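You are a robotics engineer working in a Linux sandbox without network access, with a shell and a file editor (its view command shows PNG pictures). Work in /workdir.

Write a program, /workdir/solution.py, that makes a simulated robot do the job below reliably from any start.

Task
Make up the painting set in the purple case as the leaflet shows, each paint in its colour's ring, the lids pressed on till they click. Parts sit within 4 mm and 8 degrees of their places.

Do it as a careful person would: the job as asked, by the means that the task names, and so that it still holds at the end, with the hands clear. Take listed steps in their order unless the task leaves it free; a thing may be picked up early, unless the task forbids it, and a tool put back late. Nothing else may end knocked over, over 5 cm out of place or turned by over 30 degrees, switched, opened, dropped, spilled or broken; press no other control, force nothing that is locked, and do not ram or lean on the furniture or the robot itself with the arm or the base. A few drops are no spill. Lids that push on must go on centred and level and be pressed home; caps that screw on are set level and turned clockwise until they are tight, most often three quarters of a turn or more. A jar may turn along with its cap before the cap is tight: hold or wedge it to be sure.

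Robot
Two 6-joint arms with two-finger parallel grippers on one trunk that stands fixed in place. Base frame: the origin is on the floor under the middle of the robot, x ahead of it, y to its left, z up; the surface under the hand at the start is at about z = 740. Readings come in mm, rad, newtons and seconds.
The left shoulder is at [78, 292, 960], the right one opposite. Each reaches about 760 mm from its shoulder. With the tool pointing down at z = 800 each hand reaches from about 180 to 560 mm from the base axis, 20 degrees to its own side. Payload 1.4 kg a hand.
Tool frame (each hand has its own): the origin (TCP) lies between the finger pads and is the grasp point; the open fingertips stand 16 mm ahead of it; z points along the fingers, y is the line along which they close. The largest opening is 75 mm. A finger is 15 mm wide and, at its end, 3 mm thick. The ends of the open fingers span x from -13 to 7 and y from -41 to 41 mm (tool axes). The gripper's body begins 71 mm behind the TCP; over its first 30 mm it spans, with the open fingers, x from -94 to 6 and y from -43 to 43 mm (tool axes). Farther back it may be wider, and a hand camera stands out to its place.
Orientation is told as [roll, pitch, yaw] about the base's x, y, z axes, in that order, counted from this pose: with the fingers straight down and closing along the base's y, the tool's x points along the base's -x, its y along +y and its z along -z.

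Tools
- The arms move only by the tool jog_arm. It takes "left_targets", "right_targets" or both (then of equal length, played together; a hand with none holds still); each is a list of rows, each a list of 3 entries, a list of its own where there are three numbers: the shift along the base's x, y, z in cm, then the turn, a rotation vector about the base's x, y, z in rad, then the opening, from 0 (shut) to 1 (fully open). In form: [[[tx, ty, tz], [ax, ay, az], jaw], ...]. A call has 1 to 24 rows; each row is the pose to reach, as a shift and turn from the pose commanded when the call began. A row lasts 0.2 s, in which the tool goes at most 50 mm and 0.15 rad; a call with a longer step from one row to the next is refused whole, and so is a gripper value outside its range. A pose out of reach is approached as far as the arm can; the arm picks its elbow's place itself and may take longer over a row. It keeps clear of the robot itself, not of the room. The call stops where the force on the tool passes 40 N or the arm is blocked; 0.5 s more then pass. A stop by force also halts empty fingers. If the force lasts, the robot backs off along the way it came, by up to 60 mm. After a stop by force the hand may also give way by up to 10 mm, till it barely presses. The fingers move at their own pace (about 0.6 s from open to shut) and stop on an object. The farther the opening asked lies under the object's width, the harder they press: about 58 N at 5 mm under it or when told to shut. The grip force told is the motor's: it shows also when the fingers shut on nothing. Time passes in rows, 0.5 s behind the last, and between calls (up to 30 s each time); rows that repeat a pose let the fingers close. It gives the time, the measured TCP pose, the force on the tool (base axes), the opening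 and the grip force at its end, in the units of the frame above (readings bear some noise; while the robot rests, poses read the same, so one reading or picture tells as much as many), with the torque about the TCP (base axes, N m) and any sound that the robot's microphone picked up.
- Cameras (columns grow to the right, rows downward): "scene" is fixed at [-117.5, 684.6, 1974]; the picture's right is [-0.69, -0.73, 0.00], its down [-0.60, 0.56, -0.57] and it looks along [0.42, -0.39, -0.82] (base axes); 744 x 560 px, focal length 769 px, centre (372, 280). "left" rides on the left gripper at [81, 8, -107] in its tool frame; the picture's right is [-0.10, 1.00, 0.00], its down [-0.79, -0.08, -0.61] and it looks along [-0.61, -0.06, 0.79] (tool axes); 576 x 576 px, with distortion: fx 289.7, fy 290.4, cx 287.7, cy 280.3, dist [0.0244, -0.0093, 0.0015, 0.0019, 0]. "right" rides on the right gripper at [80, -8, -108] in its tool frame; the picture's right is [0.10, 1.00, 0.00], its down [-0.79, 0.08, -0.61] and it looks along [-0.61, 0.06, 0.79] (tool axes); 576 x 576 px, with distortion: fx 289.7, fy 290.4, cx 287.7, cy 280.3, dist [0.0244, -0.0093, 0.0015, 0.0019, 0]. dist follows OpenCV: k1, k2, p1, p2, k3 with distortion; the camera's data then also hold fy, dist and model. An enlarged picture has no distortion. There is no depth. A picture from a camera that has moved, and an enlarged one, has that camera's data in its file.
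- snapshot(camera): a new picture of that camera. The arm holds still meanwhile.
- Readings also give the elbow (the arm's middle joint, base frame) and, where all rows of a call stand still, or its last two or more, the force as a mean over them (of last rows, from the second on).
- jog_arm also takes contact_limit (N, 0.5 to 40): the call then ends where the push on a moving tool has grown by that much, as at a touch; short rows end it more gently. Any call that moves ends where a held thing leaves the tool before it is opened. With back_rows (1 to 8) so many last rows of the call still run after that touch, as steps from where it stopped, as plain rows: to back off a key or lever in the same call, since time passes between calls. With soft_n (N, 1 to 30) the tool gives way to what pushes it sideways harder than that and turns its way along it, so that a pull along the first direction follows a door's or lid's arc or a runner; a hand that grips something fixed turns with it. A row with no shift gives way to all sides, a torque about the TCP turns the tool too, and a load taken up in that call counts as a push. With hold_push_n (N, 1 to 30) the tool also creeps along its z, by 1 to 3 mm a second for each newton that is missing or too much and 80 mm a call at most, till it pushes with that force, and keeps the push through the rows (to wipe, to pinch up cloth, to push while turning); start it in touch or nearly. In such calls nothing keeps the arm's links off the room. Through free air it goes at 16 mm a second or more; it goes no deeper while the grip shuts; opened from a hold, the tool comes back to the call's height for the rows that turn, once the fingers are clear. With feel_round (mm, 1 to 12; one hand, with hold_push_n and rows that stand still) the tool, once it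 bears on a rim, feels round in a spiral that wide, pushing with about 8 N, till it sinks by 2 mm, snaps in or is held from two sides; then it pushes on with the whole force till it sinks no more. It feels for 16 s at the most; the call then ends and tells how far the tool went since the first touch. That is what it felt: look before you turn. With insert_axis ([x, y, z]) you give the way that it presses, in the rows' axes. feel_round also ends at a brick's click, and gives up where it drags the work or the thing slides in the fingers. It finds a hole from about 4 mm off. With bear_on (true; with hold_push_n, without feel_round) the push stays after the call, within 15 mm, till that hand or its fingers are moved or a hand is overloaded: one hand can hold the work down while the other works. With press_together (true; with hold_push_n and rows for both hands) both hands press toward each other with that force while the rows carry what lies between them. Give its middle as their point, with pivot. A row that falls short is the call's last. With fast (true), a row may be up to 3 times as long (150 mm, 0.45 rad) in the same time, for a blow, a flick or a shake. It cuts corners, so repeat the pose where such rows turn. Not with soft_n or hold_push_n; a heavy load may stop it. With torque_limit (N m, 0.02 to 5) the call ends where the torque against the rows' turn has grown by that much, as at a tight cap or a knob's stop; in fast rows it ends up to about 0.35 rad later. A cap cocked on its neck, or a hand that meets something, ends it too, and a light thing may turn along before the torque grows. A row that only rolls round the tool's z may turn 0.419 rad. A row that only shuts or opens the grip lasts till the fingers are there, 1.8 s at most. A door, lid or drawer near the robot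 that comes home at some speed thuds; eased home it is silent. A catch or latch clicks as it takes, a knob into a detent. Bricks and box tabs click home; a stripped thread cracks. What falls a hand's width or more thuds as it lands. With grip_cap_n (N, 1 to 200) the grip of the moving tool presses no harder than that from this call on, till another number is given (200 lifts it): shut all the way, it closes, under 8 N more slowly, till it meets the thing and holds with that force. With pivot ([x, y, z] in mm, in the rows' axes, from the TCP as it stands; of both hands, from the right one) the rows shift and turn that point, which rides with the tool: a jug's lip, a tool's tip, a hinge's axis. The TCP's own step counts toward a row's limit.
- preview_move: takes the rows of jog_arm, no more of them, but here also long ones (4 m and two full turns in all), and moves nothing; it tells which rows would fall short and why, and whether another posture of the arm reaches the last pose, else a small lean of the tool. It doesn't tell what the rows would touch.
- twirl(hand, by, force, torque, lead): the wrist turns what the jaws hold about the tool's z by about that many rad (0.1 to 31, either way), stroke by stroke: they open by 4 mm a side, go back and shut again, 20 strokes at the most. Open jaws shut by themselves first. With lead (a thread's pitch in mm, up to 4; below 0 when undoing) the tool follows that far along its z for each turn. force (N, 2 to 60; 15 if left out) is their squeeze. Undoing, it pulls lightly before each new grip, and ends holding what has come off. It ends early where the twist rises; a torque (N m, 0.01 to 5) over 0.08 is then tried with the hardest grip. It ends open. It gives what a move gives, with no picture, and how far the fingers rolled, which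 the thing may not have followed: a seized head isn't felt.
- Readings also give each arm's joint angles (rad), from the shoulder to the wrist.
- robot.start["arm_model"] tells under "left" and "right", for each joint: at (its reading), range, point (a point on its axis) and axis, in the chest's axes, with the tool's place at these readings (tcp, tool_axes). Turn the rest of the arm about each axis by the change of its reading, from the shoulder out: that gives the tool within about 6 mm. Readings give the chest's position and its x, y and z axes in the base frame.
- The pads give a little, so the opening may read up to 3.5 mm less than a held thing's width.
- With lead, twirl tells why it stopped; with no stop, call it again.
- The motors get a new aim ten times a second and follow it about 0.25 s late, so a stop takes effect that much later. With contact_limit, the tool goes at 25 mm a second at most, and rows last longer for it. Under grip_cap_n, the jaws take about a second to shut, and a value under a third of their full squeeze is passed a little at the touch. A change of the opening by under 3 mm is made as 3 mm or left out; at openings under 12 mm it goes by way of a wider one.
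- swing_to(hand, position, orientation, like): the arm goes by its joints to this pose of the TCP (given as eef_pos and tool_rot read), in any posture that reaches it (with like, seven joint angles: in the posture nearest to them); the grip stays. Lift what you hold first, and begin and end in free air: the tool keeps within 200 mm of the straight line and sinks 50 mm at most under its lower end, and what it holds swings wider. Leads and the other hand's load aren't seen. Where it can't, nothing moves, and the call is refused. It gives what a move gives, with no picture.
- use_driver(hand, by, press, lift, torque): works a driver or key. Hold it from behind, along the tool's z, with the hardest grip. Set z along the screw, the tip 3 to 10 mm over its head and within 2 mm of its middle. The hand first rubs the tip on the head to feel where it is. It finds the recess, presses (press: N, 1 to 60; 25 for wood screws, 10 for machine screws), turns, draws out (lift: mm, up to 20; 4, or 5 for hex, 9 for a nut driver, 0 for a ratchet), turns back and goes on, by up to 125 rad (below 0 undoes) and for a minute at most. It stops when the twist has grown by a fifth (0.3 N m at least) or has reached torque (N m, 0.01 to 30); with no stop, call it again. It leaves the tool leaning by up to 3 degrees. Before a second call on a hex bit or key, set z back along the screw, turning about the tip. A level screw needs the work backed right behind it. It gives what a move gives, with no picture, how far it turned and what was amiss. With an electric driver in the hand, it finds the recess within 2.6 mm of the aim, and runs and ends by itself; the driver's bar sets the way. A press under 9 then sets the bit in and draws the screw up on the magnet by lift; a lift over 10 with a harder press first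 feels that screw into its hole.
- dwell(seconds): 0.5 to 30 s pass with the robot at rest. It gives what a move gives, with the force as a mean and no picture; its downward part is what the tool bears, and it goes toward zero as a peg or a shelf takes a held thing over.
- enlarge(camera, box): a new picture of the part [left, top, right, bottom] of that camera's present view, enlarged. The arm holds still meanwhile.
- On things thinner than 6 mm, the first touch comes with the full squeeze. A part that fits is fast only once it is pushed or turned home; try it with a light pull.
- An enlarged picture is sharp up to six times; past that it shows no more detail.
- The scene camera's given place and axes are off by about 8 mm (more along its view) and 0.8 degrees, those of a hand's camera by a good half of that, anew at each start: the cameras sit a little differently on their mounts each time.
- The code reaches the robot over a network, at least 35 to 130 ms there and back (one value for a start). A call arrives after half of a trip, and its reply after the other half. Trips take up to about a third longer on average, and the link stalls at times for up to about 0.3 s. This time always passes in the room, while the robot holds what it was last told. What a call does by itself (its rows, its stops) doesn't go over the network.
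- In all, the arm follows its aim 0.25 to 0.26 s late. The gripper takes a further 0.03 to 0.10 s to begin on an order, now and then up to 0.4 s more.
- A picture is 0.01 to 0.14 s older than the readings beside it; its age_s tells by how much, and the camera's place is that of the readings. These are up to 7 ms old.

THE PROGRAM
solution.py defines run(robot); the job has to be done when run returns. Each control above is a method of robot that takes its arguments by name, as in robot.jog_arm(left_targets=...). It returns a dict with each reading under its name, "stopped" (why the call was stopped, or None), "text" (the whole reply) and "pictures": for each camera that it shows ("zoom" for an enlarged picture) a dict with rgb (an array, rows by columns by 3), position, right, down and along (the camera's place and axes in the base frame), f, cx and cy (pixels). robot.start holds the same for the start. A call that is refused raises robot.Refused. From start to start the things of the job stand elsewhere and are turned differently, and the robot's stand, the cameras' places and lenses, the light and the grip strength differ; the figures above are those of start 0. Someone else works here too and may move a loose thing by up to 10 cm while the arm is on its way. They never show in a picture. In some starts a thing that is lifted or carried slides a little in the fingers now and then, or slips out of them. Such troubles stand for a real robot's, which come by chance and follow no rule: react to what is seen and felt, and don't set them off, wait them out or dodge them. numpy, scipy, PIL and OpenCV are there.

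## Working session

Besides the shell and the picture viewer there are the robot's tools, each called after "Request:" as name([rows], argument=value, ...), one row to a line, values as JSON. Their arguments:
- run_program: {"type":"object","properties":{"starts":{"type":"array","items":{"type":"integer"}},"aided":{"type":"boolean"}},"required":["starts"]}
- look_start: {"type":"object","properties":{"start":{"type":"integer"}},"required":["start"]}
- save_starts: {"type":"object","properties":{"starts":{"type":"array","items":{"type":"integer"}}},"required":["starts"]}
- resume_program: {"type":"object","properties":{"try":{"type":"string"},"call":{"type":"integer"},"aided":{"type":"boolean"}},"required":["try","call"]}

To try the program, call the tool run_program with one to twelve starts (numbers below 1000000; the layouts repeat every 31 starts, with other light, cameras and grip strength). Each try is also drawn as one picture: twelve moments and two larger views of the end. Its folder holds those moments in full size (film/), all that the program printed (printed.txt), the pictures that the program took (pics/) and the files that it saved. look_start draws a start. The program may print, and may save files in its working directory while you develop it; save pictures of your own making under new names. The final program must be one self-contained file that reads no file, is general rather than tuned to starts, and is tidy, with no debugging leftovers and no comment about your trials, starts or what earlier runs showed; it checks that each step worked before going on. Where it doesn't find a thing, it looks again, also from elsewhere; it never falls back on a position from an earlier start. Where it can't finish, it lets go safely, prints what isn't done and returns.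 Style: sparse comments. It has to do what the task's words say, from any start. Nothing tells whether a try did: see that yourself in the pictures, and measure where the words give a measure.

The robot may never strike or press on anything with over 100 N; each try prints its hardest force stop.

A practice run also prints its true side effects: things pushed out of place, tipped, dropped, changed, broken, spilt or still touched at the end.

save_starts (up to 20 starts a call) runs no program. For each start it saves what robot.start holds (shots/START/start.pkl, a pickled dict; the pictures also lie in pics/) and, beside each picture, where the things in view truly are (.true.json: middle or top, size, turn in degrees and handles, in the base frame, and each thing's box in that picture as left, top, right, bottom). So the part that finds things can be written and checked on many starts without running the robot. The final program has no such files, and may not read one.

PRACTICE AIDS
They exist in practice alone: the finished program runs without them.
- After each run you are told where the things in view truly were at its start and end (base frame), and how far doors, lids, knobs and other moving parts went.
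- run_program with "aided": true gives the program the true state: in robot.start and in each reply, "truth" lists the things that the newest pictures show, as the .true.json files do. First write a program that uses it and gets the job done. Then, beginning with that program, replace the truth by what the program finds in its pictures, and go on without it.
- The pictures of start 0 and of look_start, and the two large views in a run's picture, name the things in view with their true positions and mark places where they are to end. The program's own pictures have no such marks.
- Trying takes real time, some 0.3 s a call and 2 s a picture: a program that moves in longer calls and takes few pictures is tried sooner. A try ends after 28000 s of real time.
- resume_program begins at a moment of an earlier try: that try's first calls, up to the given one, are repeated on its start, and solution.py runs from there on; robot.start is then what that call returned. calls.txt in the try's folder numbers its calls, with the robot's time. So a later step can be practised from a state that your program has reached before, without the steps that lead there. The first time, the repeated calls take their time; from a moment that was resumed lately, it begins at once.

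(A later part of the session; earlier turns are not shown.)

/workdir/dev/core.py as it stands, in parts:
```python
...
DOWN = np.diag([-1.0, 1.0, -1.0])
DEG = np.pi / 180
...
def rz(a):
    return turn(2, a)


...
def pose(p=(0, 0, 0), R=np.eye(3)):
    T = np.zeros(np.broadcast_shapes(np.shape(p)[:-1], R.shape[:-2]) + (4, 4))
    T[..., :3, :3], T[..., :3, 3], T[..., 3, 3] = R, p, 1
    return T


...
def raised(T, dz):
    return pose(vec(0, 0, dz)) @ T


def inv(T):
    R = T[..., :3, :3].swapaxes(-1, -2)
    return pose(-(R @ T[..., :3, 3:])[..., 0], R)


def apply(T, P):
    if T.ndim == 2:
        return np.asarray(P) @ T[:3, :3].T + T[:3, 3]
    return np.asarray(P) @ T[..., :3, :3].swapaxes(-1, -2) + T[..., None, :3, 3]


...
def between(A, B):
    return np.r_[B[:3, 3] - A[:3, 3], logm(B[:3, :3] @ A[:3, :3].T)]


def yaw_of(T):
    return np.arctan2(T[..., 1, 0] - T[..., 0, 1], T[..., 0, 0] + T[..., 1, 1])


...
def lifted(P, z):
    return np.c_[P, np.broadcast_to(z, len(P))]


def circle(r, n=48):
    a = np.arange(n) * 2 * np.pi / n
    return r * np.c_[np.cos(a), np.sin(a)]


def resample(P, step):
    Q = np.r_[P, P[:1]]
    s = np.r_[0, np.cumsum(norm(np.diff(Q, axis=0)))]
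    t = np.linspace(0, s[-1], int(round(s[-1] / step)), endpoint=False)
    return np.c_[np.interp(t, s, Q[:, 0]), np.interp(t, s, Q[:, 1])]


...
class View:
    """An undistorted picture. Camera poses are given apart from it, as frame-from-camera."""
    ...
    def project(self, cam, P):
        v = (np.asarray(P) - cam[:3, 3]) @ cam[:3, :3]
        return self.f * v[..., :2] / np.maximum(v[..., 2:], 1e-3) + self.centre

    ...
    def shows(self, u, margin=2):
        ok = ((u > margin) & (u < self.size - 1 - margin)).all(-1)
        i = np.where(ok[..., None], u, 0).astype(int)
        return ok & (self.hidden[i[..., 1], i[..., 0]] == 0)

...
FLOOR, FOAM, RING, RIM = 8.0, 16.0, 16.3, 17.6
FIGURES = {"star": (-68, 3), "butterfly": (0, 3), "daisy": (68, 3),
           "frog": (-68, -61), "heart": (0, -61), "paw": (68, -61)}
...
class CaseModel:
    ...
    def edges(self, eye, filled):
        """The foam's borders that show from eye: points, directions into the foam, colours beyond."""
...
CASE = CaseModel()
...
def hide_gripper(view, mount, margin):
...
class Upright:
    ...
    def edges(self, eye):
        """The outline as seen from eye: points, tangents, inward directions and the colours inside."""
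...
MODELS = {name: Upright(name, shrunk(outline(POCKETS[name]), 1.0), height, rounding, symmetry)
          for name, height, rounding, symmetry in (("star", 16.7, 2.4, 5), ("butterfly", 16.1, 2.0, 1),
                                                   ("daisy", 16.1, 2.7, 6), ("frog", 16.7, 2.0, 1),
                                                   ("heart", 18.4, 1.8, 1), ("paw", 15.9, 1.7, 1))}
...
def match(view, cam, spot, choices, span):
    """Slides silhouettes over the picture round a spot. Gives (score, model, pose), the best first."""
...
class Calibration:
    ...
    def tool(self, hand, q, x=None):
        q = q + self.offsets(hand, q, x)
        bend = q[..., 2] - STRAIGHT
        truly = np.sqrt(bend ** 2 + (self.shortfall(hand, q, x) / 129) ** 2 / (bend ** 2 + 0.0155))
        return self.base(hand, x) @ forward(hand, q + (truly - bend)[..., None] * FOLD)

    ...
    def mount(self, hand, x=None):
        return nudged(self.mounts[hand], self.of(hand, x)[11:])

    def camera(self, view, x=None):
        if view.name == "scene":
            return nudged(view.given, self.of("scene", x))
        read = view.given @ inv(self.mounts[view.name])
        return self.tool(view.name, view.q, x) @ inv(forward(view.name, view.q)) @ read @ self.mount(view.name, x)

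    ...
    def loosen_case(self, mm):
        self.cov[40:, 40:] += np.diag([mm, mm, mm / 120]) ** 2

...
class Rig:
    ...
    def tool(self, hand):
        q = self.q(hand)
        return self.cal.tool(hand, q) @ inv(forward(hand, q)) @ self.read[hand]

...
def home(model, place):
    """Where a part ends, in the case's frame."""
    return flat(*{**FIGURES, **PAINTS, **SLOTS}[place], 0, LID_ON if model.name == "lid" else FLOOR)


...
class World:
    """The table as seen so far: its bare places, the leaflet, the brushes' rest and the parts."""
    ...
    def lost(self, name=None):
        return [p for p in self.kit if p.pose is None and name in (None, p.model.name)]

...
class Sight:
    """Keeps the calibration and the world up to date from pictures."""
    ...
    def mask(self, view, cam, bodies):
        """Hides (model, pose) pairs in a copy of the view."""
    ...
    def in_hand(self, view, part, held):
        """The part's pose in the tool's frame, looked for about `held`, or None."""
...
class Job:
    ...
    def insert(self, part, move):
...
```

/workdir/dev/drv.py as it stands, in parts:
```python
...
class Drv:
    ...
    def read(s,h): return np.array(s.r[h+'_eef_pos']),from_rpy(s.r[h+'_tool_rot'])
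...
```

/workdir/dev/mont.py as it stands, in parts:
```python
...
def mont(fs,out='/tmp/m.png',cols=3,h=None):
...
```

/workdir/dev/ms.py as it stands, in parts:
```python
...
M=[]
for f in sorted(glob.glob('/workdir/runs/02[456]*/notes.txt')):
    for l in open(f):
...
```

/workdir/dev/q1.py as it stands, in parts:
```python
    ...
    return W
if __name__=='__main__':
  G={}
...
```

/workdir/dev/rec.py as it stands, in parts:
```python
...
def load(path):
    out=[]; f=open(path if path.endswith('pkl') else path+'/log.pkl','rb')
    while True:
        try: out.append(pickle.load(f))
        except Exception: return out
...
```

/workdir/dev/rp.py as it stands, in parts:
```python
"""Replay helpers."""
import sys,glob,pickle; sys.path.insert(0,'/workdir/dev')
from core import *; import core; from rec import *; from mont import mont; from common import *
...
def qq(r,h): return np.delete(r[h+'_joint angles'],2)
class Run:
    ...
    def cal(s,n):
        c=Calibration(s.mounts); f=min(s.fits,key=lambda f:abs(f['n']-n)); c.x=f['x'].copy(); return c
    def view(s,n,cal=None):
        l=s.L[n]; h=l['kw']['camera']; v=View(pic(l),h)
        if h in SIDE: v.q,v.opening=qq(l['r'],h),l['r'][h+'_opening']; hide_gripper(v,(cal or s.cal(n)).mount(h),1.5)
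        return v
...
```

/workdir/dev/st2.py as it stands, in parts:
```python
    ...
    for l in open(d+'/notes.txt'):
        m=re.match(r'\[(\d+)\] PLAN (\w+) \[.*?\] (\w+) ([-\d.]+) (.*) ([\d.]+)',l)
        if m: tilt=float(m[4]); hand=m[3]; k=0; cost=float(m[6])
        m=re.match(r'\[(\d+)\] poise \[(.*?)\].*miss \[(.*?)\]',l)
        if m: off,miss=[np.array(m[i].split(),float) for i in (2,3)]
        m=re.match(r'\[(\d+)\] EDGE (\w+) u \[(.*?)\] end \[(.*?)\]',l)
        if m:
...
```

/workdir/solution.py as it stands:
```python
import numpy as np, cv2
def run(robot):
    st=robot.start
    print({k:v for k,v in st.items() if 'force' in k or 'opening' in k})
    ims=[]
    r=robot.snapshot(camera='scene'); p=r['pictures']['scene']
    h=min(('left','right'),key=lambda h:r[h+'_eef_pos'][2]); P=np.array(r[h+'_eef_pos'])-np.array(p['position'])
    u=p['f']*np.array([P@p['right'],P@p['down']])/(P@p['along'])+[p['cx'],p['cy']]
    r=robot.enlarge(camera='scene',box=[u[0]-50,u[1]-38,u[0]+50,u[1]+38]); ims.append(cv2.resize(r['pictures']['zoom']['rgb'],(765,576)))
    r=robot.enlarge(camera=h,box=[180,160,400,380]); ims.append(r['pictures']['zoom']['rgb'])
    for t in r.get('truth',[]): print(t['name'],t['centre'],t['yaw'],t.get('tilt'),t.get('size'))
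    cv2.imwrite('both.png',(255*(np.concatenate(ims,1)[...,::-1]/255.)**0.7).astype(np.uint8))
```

Request:
resume_program(try="030_start43", call=131, aided=true)

```text
start 43: the program crashed; ended at 294 s after 1 calls; force stops 0; side effects: ps butterfly is still touched; ps case is still touched; picture: runs/032_start43/film.png
truly, at the start (base frame, mm): painting set case middle [369.0, -25.0, 749.0], turned -90.0 degrees; chunky plaster star middle [366.0, 365.0, 752.0], turned -179.0 degrees; chunky plaster butterfly middle [528.0, 16.0, 749.0], turned 147.0 degrees; chunky plaster daisy middle [447.0, 414.0, 751.0], turned 154.0 degrees; chunky plaster frog middle [578.0, 350.0, 749.0], turned 82.0 degrees; chunky plaster heart middle [340.0, 191.0, 752.0], turned -35.0 degrees; chunky plaster paw middle [381.0, 490.0, 749.0], turned 97.0 degrees; red paint pot middle [571.0, -163.0, 755.0], turned 35.0 degrees; yellow paint pot middle [563.0, -438.0, 755.0], turned 174.0 degrees; green paint pot middle [363.0, -234.0, 755.0], turned -88.0 degrees; blue paint pot middle [638.0, -305.0, 755.0], turned 142.0 degrees; pink paint pot middle [432.0, -366.0, 755.0], turned -85.0 degrees; chunky paint brush middle [202.0, 290.0, 757.0], turned 174.0 degrees; chunky paint brush middle [246.0, 286.0, 757.0], turned 174.0 degrees; paint pot lid middle [266.0, -297.0, 746.0], turned 90.0 degrees; paint pot lid middle [554.0, -98.0, 746.0], turned 164.0 degrees
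truly, at the end (base frame, mm): painting set case middle [369.0, -25.0, 749.0], turned -90.0 degrees; chunky plaster star middle [371.0, 43.0, 757.0], turned 125.0 degrees; chunky plaster butterfly middle [371.0, -23.0, 765.0], turned -90.0 degrees; chunky plaster daisy middle [372.0, -93.0, 757.0], turned -31.0 degrees; chunky plaster frog middle [308.0, 43.0, 757.0], turned -90.0 degrees; chunky plaster heart middle [306.0, -26.0, 757.0], turned -90.0 degrees; chunky plaster paw middle [308.0, -92.0, 757.0], turned -90.0 degrees; red paint pot middle [571.0, -163.0, 755.0], turned 35.0 degrees; yellow paint pot middle [563.0, -438.0, 755.0], turned 174.0 degrees; green paint pot middle [363.0, -234.0, 755.0], turned -88.0 degrees; blue paint pot middle [638.0, -305.0, 755.0], turned 142.0 degrees; pink paint pot middle [432.0, -366.0, 755.0], turned -85.0 degrees; chunky paint brush middle [202.0, 290.0, 757.0], turned 174.0 degrees; chunky paint brush middle [246.0, 286.0, 757.0], turned 174.0 degrees; paint pot lid middle [266.0, -297.0, 746.0], turned 90.0 degrees; paint pot lid middle [554.0, -98.0, 746.0], turned 164.0 degrees
{'left_force': [1.1, 0.6, 5.7], 'left_opening': 53.1, 'left_gripper_force': 21.2, 'right_force': [-0.2, -0.3, -0.9], 'right_opening': 75.0, 'right_gripper_force': 0.0}
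Traceback (most recent call last):
  File "solution.py", line 7, in run
    h=min(('left','right'),key=lambda h:r[h+'_eef_pos'][2]); P=np.array(r[h+'_eef_pos'])-np.array(p['position'])
  File "solution.py", line 7, in <lambda>
    h=min(('left','right'),key=lambda h:r[h+'_eef_pos'][2]); P=np.array(r[h+'_eef_pos'])-np.array(p['position'])
                                        ~^^^^^^^^^^^^^^
KeyError: 'left_eef_pos'
```

```bash
cd /workdir; sed -i "s/key=lambda h:r\[h+'_eef_pos'\]\[2\]); P=np.array(r\[/key=lambda h:st[h+'_eef_pos'][2]); P=np.array(st[/" solution.py; cp solution.py dev/x_peek.py; grep -n "key=" solution.py
```

```text
7:    h=min(('left','right'),key=lambda h:st[h+'_eef_pos'][2]); P=np.array(st[h+'_eef_pos'])-np.array(p['position'])
```

Request:
resume_program(try="030_start39", call=108, aided=true)

```text
start 39: the program ran to its end; ended at 232 s after 3 calls; force stops 0; side effects: ps paw is still touched; ps case is still touched; picture: runs/033_start39/film.png
truly, at the start (base frame, mm): painting set case middle [512.0, -4.0, 749.0], turned -6.0 degrees; chunky plaster star middle [475.0, 379.0, 752.0], turned -160.0 degrees; chunky plaster butterfly middle [539.0, 164.0, 749.0], turned -147.0 degrees; chunky plaster daisy middle [629.0, 286.0, 749.0], turned -179.0 degrees; chunky plaster frog middle [627.0, 208.0, 749.0], turned -61.0 degrees; chunky plaster heart middle [669.0, 393.0, 749.0], turned 70.0 degrees; chunky plaster paw middle [310.0, 226.0, 749.0], turned 134.0 degrees; red paint pot middle [306.0, 6.0, 755.0], turned -45.0 degrees; yellow paint pot middle [415.0, -420.0, 755.0], turned 79.0 degrees; green paint pot middle [553.0, -214.0, 755.0], turned 30.0 degrees; blue paint pot middle [594.0,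 -304.0, 755.0], turned 126.0 degrees; pink paint pot middle [614.0, -224.0, 755.0], turned 138.0 degrees; chunky paint brush middle [308.0, 371.0, 757.0], turned 169.0 degrees; chunky paint brush middle [351.0, 363.0, 757.0], turned 169.0 degrees; paint pot lid middle [757.0, -354.0, 746.0], turned -155.0 degrees; paint pot lid middle [476.0, -420.0, 746.0], turned 65.0 degrees
truly, at the end (base frame, mm): painting set case middle [511.0, -4.0, 749.0], turned -6.0 degrees; chunky plaster star middle [443.0, 5.0, 757.0], turned 138.0 degrees; chunky plaster butterfly middle [539.0, 164.0, 749.0], turned -147.0 degrees; chunky plaster daisy middle [579.0, -9.0, 757.0], turned 174.0 degrees; chunky plaster heart middle [505.0, -66.0, 757.0], turned -6.0 degrees; chunky plaster paw middle [574.0, -69.0, 765.0], turned -6.0 degrees; red paint pot middle [306.0, 6.0, 755.0], turned -45.0 degrees; yellow paint pot middle [415.0, -420.0, 755.0], turned 79.0 degrees; green paint pot middle [553.0, -214.0, 755.0], turned 30.0 degrees; blue paint pot middle [594.0, -304.0, 755.0], turned 126.0 degrees; pink paint pot middle [614.0, -224.0, 755.0], turned 138.0 degrees; chunky paint brush middle [308.0, 371.0, 757.0], turned 169.0 degrees; paint pot lid middle [757.0, -354.0, 746.0], turned -155.0 degrees; paint pot lid middle [476.0, -420.0, 746.0], turned 65.0 degrees; paint pot lid middle [351.0, -199.0, 746.0], turned 101.0 degrees; paint pot lid middle [294.0, -100.0, 746.0], turned -95.0 degrees
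{'left_force': [0.1, 1.0, -0.8], 'left_opening': 74.9, 'left_gripper_force': 0.0, 'right_force': [-10.2, -7.4, 4.3], 'right_opening': 44.9, 'right_gripper_force': 21.3}
painting set case [511.0, -4.0, 749.0] -6.0 0 [320.0, 208.0, 18.0]
chunky plaster star [443.0, 5.0, 757.0] 138.0 0 [43.0, 41.0, 18.0]
chunky plaster butterfly [539.0, 164.0, 749.0] -147.0 0 [53.0, 43.0, 19.0]
chunky plaster daisy [579.0, -9.0, 757.0] 174.0 0 [43.0, 40.0, 18.0]
chunky plaster heart [505.0, -66.0, 757.0] -6.0 0 [53.0, 54.0, 18.0]
chunky plaster paw [574.0, -69.0, 765.0] -6.0 1 [42.0, 47.0, 18.0]
red paint pot [306.0, 6.0, 755.0] -45.0 0 [30.0, 30.0, 30.0]
yellow paint pot [415.0, -420.0, 755.0] 79.0 0 [30.0, 30.0, 30.0]
green paint pot [553.0, -214.0, 755.0] 30.0 0 [30.0, 30.0, 30.0]
blue paint pot [594.0, -304.0, 755.0] 126.0 0 [30.0, 30.0, 30.0]
pink paint pot [614.0, -224.0, 755.0] 138.0 0 [30.0, 30.0, 30.0]
chunky paint brush [308.0, 371.0, 757.0] 169.0 90 [10.0, 10.0, 125.0]
paint pot lid [757.0, -354.0, 746.0] -155.0 0 [36.0, 36.0, 12.0]
paint pot lid [476.0, -420.0, 746.0] 65.0 0 [36.0, 36.0, 12.0]
paint pot lid [351.0, -199.0, 746.0] 101.0 0 [36.0, 36.0, 12.0]
paint pot lid [294.0, -100.0, 746.0] -95.0 0 [36.0, 36.0, 12.0]
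```

Request:
resume_program(try="030_start43", call=131, aided=true)

```text
start 43: the program ran to its end; ended at 294 s after 3 calls; force stops 0; side effects: ps butterfly is still touched; ps case is still touched; picture: runs/034_start43/film.png
truly, at the start (base frame, mm): painting set case middle [369.0, -25.0, 749.0], turned -90.0 degrees; chunky plaster star middle [366.0, 365.0, 752.0], turned -179.0 degrees; chunky plaster butterfly middle [528.0, 16.0, 749.0], turned 147.0 degrees; chunky plaster daisy middle [447.0, 414.0, 751.0], turned 154.0 degrees; chunky plaster frog middle [578.0, 350.0, 749.0], turned 82.0 degrees; chunky plaster heart middle [340.0, 191.0, 752.0], turned -35.0 degrees; chunky plaster paw middle [381.0, 490.0, 749.0], turned 97.0 degrees; red paint pot middle [571.0, -163.0, 755.0], turned 35.0 degrees; yellow paint pot middle [563.0, -438.0, 755.0], turned 174.0 degrees; green paint pot middle [363.0, -234.0, 755.0], turned -88.0 degrees; blue paint pot middle [638.0, -305.0, 755.0], turned 142.0 degrees; pink paint pot middle [432.0, -366.0, 755.0], turned -85.0 degrees; chunky paint brush middle [202.0, 290.0, 757.0], turned 174.0 degrees; chunky paint brush middle [246.0, 286.0, 757.0], turned 174.0 degrees; paint pot lid middle [266.0, -297.0, 746.0], turned 90.0 degrees; paint pot lid middle [554.0, -98.0, 746.0], turned 164.0 degrees
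truly, at the end (base frame, mm): painting set case middle [369.0, -25.0, 749.0], turned -90.0 degrees; chunky plaster star middle [371.0, 43.0, 757.0], turned 125.0 degrees; chunky plaster butterfly middle [371.0, -23.0, 765.0], turned -90.0 degrees; chunky plaster daisy middle [372.0, -93.0, 757.0], turned -31.0 degrees; chunky plaster frog middle [308.0, 43.0, 757.0], turned -90.0 degrees; chunky plaster heart middle [306.0, -26.0, 757.0], turned -90.0 degrees; chunky plaster paw middle [308.0, -92.0, 757.0], turned -90.0 degrees; red paint pot middle [571.0, -163.0, 755.0], turned 35.0 degrees; yellow paint pot middle [563.0, -438.0, 755.0], turned 174.0 degrees; green paint pot middle [363.0, -234.0, 755.0], turned -88.0 degrees; blue paint pot middle [638.0, -305.0, 755.0], turned 142.0 degrees; pink paint pot middle [432.0, -366.0, 755.0], turned -85.0 degrees; chunky paint brush middle [202.0, 290.0, 757.0], turned 174.0 degrees; chunky paint brush middle [246.0, 286.0, 757.0], turned 174.0 degrees; paint pot lid middle [266.0, -297.0, 746.0], turned 90.0 degrees; paint pot lid middle [554.0, -98.0, 746.0], turned 164.0 degrees
{'left_force': [1.1, 0.6, 5.7], 'left_opening': 53.1, 'left_gripper_force': 21.2, 'right_force': [-0.2, -0.3, -0.9], 'right_opening': 75.0, 'right_gripper_force': 0.0}
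painting set case [369.0, -25.0, 749.0] -90.0 0 [320.0, 208.0, 18.0]
chunky plaster star [371.0, 43.0, 757.0] 125.0 0 [43.0, 41.0, 18.0]
chunky plaster butterfly [371.0, -23.0, 765.0] -90.0 0 [53.0, 43.0, 19.0]
chunky plaster daisy [372.0, -93.0, 757.0] -31.0 0 [43.0, 40.0, 18.0]
chunky plaster frog [308.0, 43.0, 757.0] -90.0 0 [50.0, 37.0, 18.0]
chunky plaster heart [306.0, -26.0, 757.0] -90.0 0 [53.0, 54.0, 18.0]
chunky plaster paw [308.0, -92.0, 757.0] -90.0 0 [42.0, 47.0, 18.0]
red paint pot [571.0, -163.0, 755.0] 35.0 0 [30.0, 30.0, 30.0]
yellow paint pot [563.0, -438.0, 755.0] 174.0 0 [30.0, 30.0, 30.0]
green paint pot [363.0, -234.0, 755.0] -88.0 0 [30.0, 30.0, 30.0]
blue paint pot [638.0, -305.0, 755.0] 142.0 0 [30.0, 30.0, 30.0]
pink paint pot [432.0, -366.0, 755.0] -85.0 0 [30.0, 30.0, 30.0]
chunky paint brush [202.0, 290.0, 757.0] 174.0 90 [10.0, 10.0, 125.0]
chunky paint brush [246.0, 286.0, 757.0] 174.0 90 [10.0, 10.0, 125.0]
paint pot lid [266.0, -297.0, 746.0] 90.0 0 [36.0, 36.0, 12.0]
paint pot lid [554.0, -98.0, 746.0] 164.0 0 [36.0, 36.0, 12.0]
```

```bash
cd /workdir; python3 -c "
import cv2,glob,numpy as np
f=sorted(glob.glob('runs/03[34]_*/**/both.png',recursive=True)); print(f)
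cv2.imwrite('/tmp/m.png',np.concatenate([cv2.imread(x) for x in f]))"
```

```text
['runs/033_start39/both.png', 'runs/034_start43/both.png']
```

View /tmp/m.png

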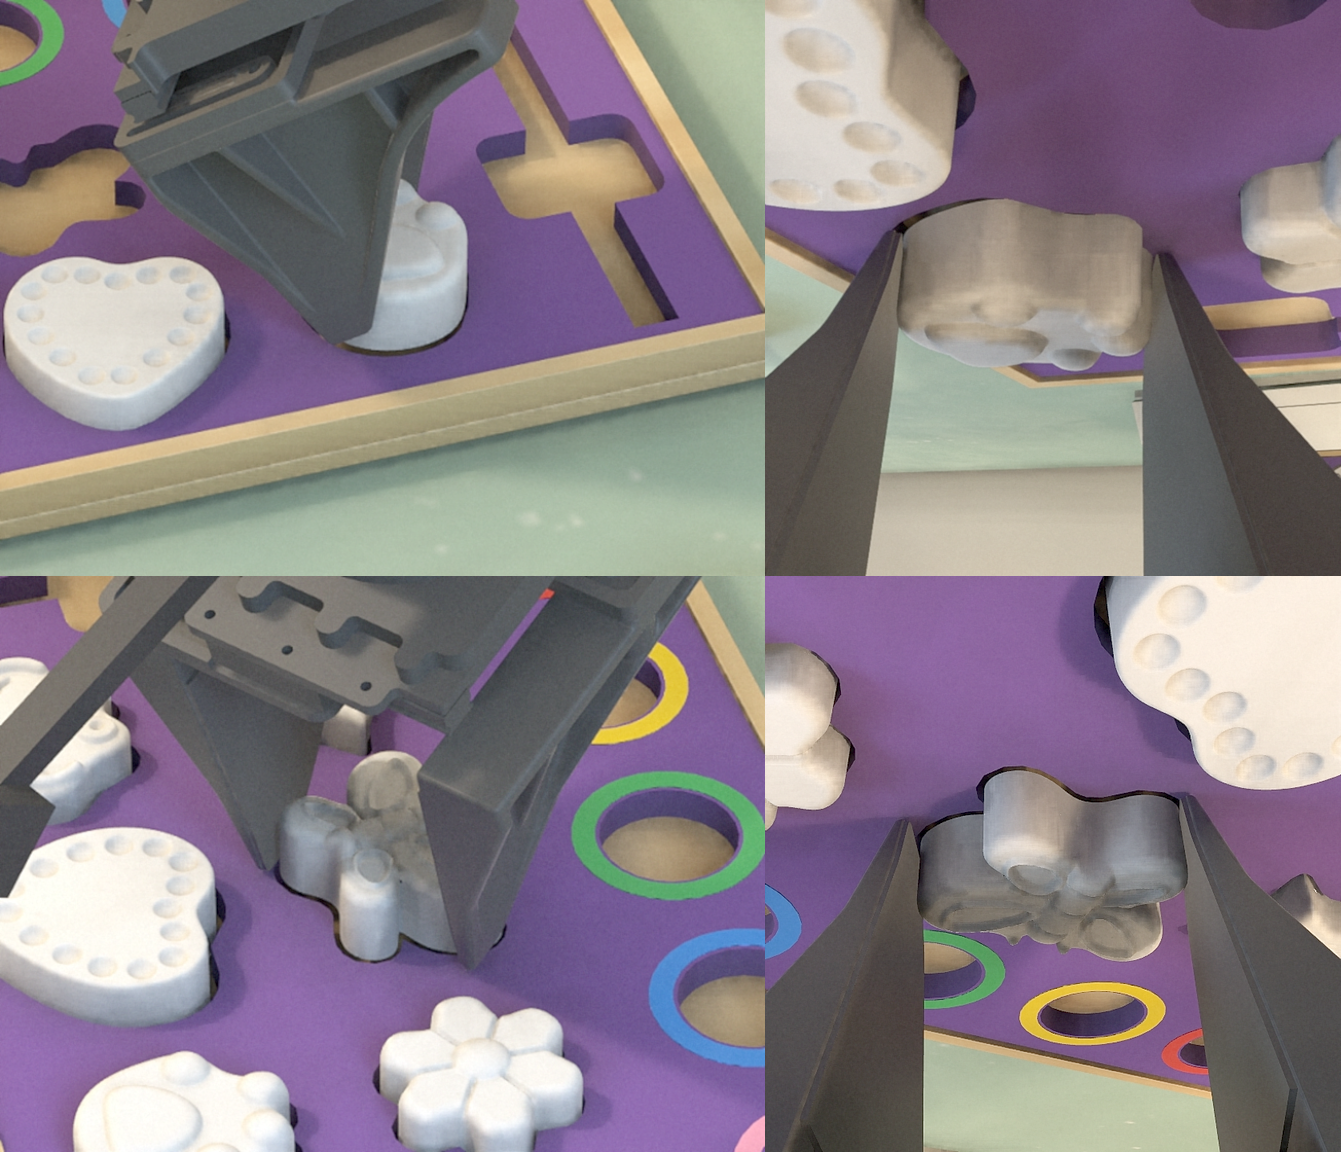

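```bash
cd /workdir; cat > dev/lp.py <<'E'
"""collect poise events: views and poses"""
import sys; sys.path.insert(0,'/workdir/dev')
from rp import *
import re,types,io,contextlib
core.note=lambda *a:None
def events(d):
    name=d.split('/')[-1]; R=Run(name); R.d=d; t=open(d+'/notes.txt').read().split('\n'); placed=[]; k=0
    for i,l in enumerate(t):
        m=re.match(r'\[(\d+)\] PLAN (\w+) \[.*?\] (\w+) ([-\d.]+) (.*) ([\d.]+)',l)
        if m: part,hand,tilt,place=m[2],m[3],float(m[4]),m[5]; k=0
        m=re.match(r'\[(\d+)\] poise',l)
        if m: n=int(m[1])
        m=re.match(r'\[(\d+)\] EDGE (\w+) u \[(.*?)\] end \[(.*?)\]',l)
        if m:
            end=np.array(m[4].split(),float); ok=end[2]<-3.2
            f=[f for f in R.fits if f['n']==n-1]
            if f and part not in('lid','brush'):
                f=f[0]; cal=R.cal(n); cal.x=f['x'].copy(); zoom,full=R.view(n-1,cal),R.view(n,cal)
                W=World(cal)
                for a,b in placed:
                    p=W.lost(a)[0]; p.place=b; p.pose=np.eye(4)
                S=Sight(types.SimpleNamespace(cal=cal),W); cal.cov[:]=0; cal.loosen_case(2); cam=cal.camera(zoom)
                bodies=S.bodies()+[(MODELS[part],f['pose'])]
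                case=S.case(full,bodies)
                if case is not None:
                    yield dict(run=name,n=n,part=part,tilt=tilt,k=k,ok=ok,end=end,u=np.array(m[3].split(),float),view=S.mask(zoom,cam,bodies),raw=zoom,cam=cam,case=case,pose=f['pose'],tool=cam@inv(cal.mount(hand)))
            k+=1
            if ok and (part,place) not in placed and W.lost(part) if 'W' in dir() else ok: placed.append((part,place))
if __name__=='__main__':
    out=[]
    for d in sorted(glob.glob('/workdir/runs/030_*')):
        try:
            for e in events(d):
                for key in('view','raw'):
                    v=copy.copy(e[key]); v.smooth=v.log=None; e[key]=v
                out.append(e)
        except Exception as x: print(d,repr(x))
    print(len(out)); pickle.dump(out,open('/tmp/lp.pkl','wb'))
E
time python3 dev/lp.py
cat > dev/lp2.py <<'E'
import sys; sys.path.insert(0,'/workdir/dev')
from rp import *
E=pickle.load(open('/tmp/lp.pkl','rb'))
ims=[]
for e in [e for e in E if not e['ok'] and e['k']==0][:8]+[e for e in E if e['ok'] and e['part'] in FIGURES][:4]:
    v=e['view']; im=(255*(v.rgb/255.)**0.6).astype(np.uint8); P=CASE.lips[e['part']][0]
    for u in v.project(e['cam'],apply(e['case'],lifted(resample(P,1),FOAM))):
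        if v.shows(u): cv2.circle(im,tuple((u*16).round().astype(int)),14,(0,255,0),-1,cv2.LINE_AA,4)
    m=MODELS[e['part']]; eye=inv(e['pose'])@e['cam']
    for u in v.project(eye,m.edges(eye[:3,3])[0]): cv2.circle(im,tuple((u*16).round().astype(int)),14,(255,0,0),-1,cv2.LINE_AA,4)
    cv2.putText(im,f"{e['run'][4:]} {e['n']} {e['part']} {e['ok']}",(5,25),0,.8,(255,255,0),2); ims.append(im[:440])
mont(ims,cols=3,h=440)
E
python3 dev/lp2.py
```

```text
176
real	0m17.823s
user	0m15.987s
sys	0m1.719s
```

View /tmp/m.png

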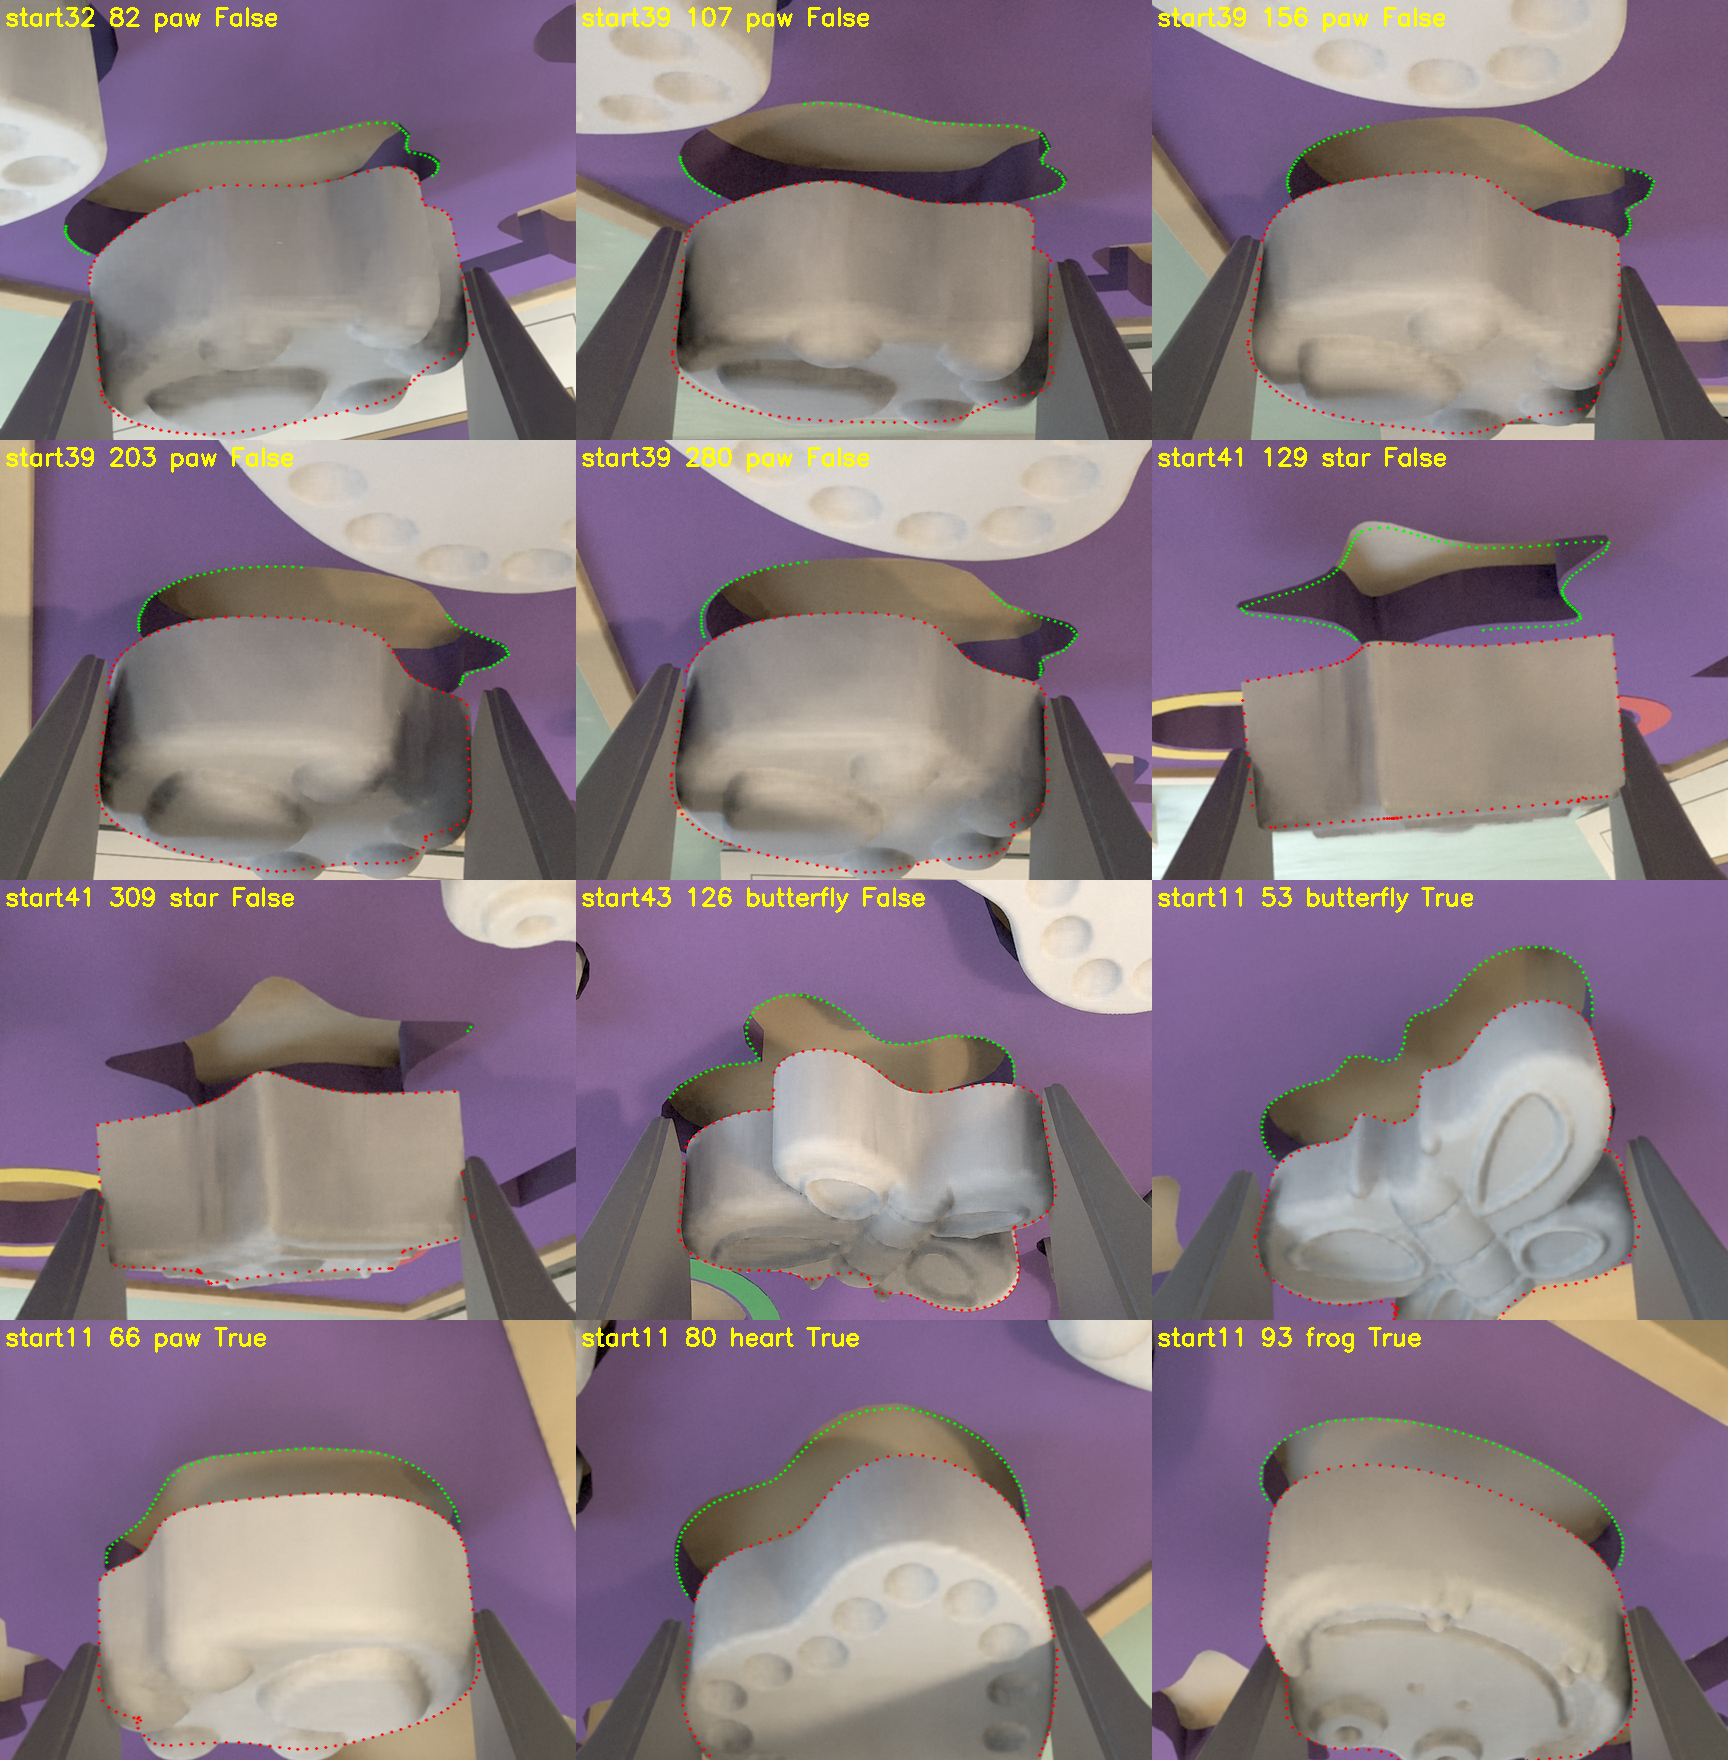

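```bash
cd /workdir; cat > solution.py <<'E'
import numpy as np, pickle
def run(robot):
    st=robot.start
    h=min(('left','right'),key=lambda h:st[h+'_eef_pos'][2])
    a=robot.enlarge(camera=h,box=[190,170,390,370])['pictures']['zoom']; b=robot.enlarge(camera=h,box=[0,0,576,576])['pictures']['zoom']
    pickle.dump((h,a,b),open('peek.pkl','wb'))
E
cp solution.py dev/x_peek.py
```

```text
(no output)
```

Request:
resume_program(try="030_start39", call=108)

```text
start 39: the program ran to its end; ended at 232 s after 2 calls; force stops 0; side effects: ps paw is still touched; ps case is still touched; picture: runs/035_start39/film.png
truly, at the start (base frame, mm): painting set case middle [512.0, -4.0, 749.0], turned -6.0 degrees; chunky plaster star middle [475.0, 379.0, 752.0], turned -160.0 degrees; chunky plaster butterfly middle [539.0, 164.0, 749.0], turned -147.0 degrees; chunky plaster daisy middle [629.0, 286.0, 749.0], turned -179.0 degrees; chunky plaster frog middle [627.0, 208.0, 749.0], turned -61.0 degrees; chunky plaster heart middle [669.0, 393.0, 749.0], turned 70.0 degrees; chunky plaster paw middle [310.0, 226.0, 749.0], turned 134.0 degrees; red paint pot middle [306.0, 6.0, 755.0], turned -45.0 degrees; yellow paint pot middle [415.0, -420.0, 755.0], turned 79.0 degrees; green paint pot middle [553.0, -214.0, 755.0], turned 30.0 degrees; blue paint pot middle [594.0, -304.0, 755.0], turned 126.0 degrees; pink paint pot middle [614.0, -224.0, 755.0], turned 138.0 degrees; chunky paint brush middle [308.0, 371.0, 757.0], turned 169.0 degrees; chunky paint brush middle [351.0, 363.0, 757.0], turned 169.0 degrees; paint pot lid middle [757.0, -354.0, 746.0], turned -155.0 degrees; paint pot lid middle [476.0, -420.0, 746.0], turned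 65.0 degrees
truly, at the end (base frame, mm): painting set case middle [511.0, -4.0, 749.0], turned -6.0 degrees; chunky plaster star middle [443.0, 5.0, 757.0], turned 138.0 degrees; chunky plaster butterfly middle [539.0, 164.0, 749.0], turned -147.0 degrees; chunky plaster daisy middle [579.0, -9.0, 757.0], turned 174.0 degrees; chunky plaster heart middle [505.0, -66.0, 757.0], turned -6.0 degrees; chunky plaster paw middle [574.0, -69.0, 765.0], turned -6.0 degrees; red paint pot middle [306.0, 6.0, 755.0], turned -45.0 degrees; yellow paint pot middle [415.0, -420.0, 755.0], turned 79.0 degrees; green paint pot middle [553.0, -214.0, 755.0], turned 30.0 degrees; blue paint pot middle [594.0, -304.0, 755.0], turned 126.0 degrees; pink paint pot middle [614.0, -224.0, 755.0], turned 138.0 degrees; chunky paint brush middle [308.0, 371.0, 757.0], turned 169.0 degrees; paint pot lid middle [757.0, -354.0, 746.0], turned -155.0 degrees; paint pot lid middle [476.0, -420.0, 746.0], turned 65.0 degrees; paint pot lid middle [351.0, -199.0, 746.0], turned 101.0 degrees; paint pot lid middle [294.0, -100.0, 746.0], turned -95.0 degrees
```

Request:
resume_program(try="030_start43", call=131)

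```text
start 43: the program ran to its end; ended at 294 s after 2 calls; force stops 0; side effects: ps butterfly is still touched; ps case is still touched; picture: runs/036_start43/film.png
truly, at the start (base frame, mm): painting set case middle [369.0, -25.0, 749.0], turned -90.0 degrees; chunky plaster star middle [366.0, 365.0, 752.0], turned -179.0 degrees; chunky plaster butterfly middle [528.0, 16.0, 749.0], turned 147.0 degrees; chunky plaster daisy middle [447.0, 414.0, 751.0], turned 154.0 degrees; chunky plaster frog middle [578.0, 350.0, 749.0], turned 82.0 degrees; chunky plaster heart middle [340.0, 191.0, 752.0], turned -35.0 degrees; chunky plaster paw middle [381.0, 490.0, 749.0], turned 97.0 degrees; red paint pot middle [571.0, -163.0, 755.0], turned 35.0 degrees; yellow paint pot middle [563.0, -438.0, 755.0], turned 174.0 degrees; green paint pot middle [363.0, -234.0, 755.0], turned -88.0 degrees; blue paint pot middle [638.0, -305.0, 755.0], turned 142.0 degrees; pink paint pot middle [432.0, -366.0, 755.0], turned -85.0 degrees; chunky paint brush middle [202.0, 290.0, 757.0], turned 174.0 degrees; chunky paint brush middle [246.0, 286.0, 757.0], turned 174.0 degrees; paint pot lid middle [266.0, -297.0, 746.0], turned 90.0 degrees; paint pot lid middle [554.0, -98.0, 746.0], turned 164.0 degrees
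truly, at the end (base frame, mm): painting set case middle [369.0, -25.0, 749.0], turned -90.0 degrees; chunky plaster star middle [371.0, 43.0, 757.0], turned 125.0 degrees; chunky plaster butterfly middle [371.0, -23.0, 765.0], turned -90.0 degrees; chunky plaster daisy middle [372.0, -93.0, 757.0], turned -31.0 degrees; chunky plaster frog middle [308.0, 43.0, 757.0], turned -90.0 degrees; chunky plaster heart middle [306.0, -26.0, 757.0], turned -90.0 degrees; chunky plaster paw middle [308.0, -92.0, 757.0], turned -90.0 degrees; red paint pot middle [571.0, -163.0, 755.0], turned 35.0 degrees; yellow paint pot middle [563.0, -438.0, 755.0], turned 174.0 degrees; green paint pot middle [363.0, -234.0, 755.0], turned -88.0 degrees; blue paint pot middle [638.0, -305.0, 755.0], turned 142.0 degrees; pink paint pot middle [432.0, -366.0, 755.0], turned -85.0 degrees; chunky paint brush middle [202.0, 290.0, 757.0], turned 174.0 degrees; chunky paint brush middle [246.0, 286.0, 757.0], turned 174.0 degrees; paint pot lid middle [266.0, -297.0, 746.0], turned 90.0 degrees; paint pot lid middle [554.0, -98.0, 746.0], turned 164.0 degrees
```

```bash
cd /workdir; cat > dev/lp3.py <<'E'
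import sys; sys.path.insert(0,'/workdir/dev')
from rp import *
import types
E=pickle.load(open('/tmp/lp.pkl','rb')); ims=[]
for run,n,pk in (('030_start39',108,'035'),('030_start43',131,'036')):
    e=[e for e in E if e['run']==run and e['n']==n-1][0]; R=Run(run); cal=R.cal(n-2)
    h,a,b=pickle.load(open(glob.glob(f'runs/{pk}_*/**/peek.pkl',recursive=True)[0],'rb'))
    vs=[]
    for p in (a,b):
        v=View(p,h); v.q,v.opening=qq(R.L[n]['r'],h),R.L[n]['r'][h+'_opening']; hide_gripper(v,cal.mount(h),1.5); vs.append(v)
    zoom,full=vs; cam=cal.camera(zoom); tool=cam@inv(cal.mount(h)); held=inv(e['tool'])@e['pose']; m=MODELS[e['part']]
    W=World(cal); S=Sight(types.SimpleNamespace(cal=cal),W); cal.cov[:]=0; cal.loosen_case(2)
    for a in ('star','daisy','heart')+(('paw','frog') if '43' in run else ()):
        p=W.lost(a)[0]; p.place=a; p.pose=np.eye(4)
    h2=S.in_hand(zoom,W.lost(e['part'])[0],held)
    case=S.case(full,S.bodies()+[(m,tool@h2)])
    F=pose(R=rz(yaw_of(tool@pose(R=DOWN))))
    sh=lambda x:np.r_[F[:3,:3].T@x[:3],F[:3,:3].T@x[3:]/DEG]
    top=raised(home(m,e['part']),8)
    print(run,'est',sh(between(e['case']@top,tool@held)),'seen',sh(between(case@top,tool@h2)),'case moved',sh(between(e['case']@top,case@top)))
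    im=(255*(zoom.rgb/255.)**0.6).astype(np.uint8); P=CASE.lips[e['part']][0]
    for u in zoom.project(cam,apply(case,lifted(resample(P,1),FOAM))): cv2.circle(im,tuple((u*16).round().astype(int)),14,(0,255,0),-1,cv2.LINE_AA,4)
    for u in zoom.project(cam,apply(tool@h2,lifted(resample(m.rim,1),0))): cv2.circle(im,tuple((u*16).round().astype(int)),14,(255,0,0),-1,cv2.LINE_AA,4)
    ims.append(im[80:440])
mont(ims,cols=2,h=500)
E
python3 dev/lp3.py
```

```text
[0] in hand [ 0.1 -0.2  0. ] [ 0.4 -0.5 -0.8] 0.59 0.50 0
[0] case right 89 0.77 1.76
030_start39 est [ 1.2  0.1 -0.5 -0.5 -0.9  0.1] seen [-1.   1.6 -0.9  0.6 -0.4 -0.3] case moved [ 2.4 -1.6  0.4 -0.4 -0.7 -0.4]
[0] in hand [-0.2 -0.2  0.3] [ 0.2 -0.  -0. ] 0.81 0.82 0
[0] case left 212 0.74 0.49
030_start43 est [ 0.4 -0.1 -0.6  0.4 -0.2 -0.2] seen [ 0.2  0.1  0.   0.6 -0.4 -0.2] case moved [-0.1 -0.3 -0.4 -0.   0.   0. ]
```

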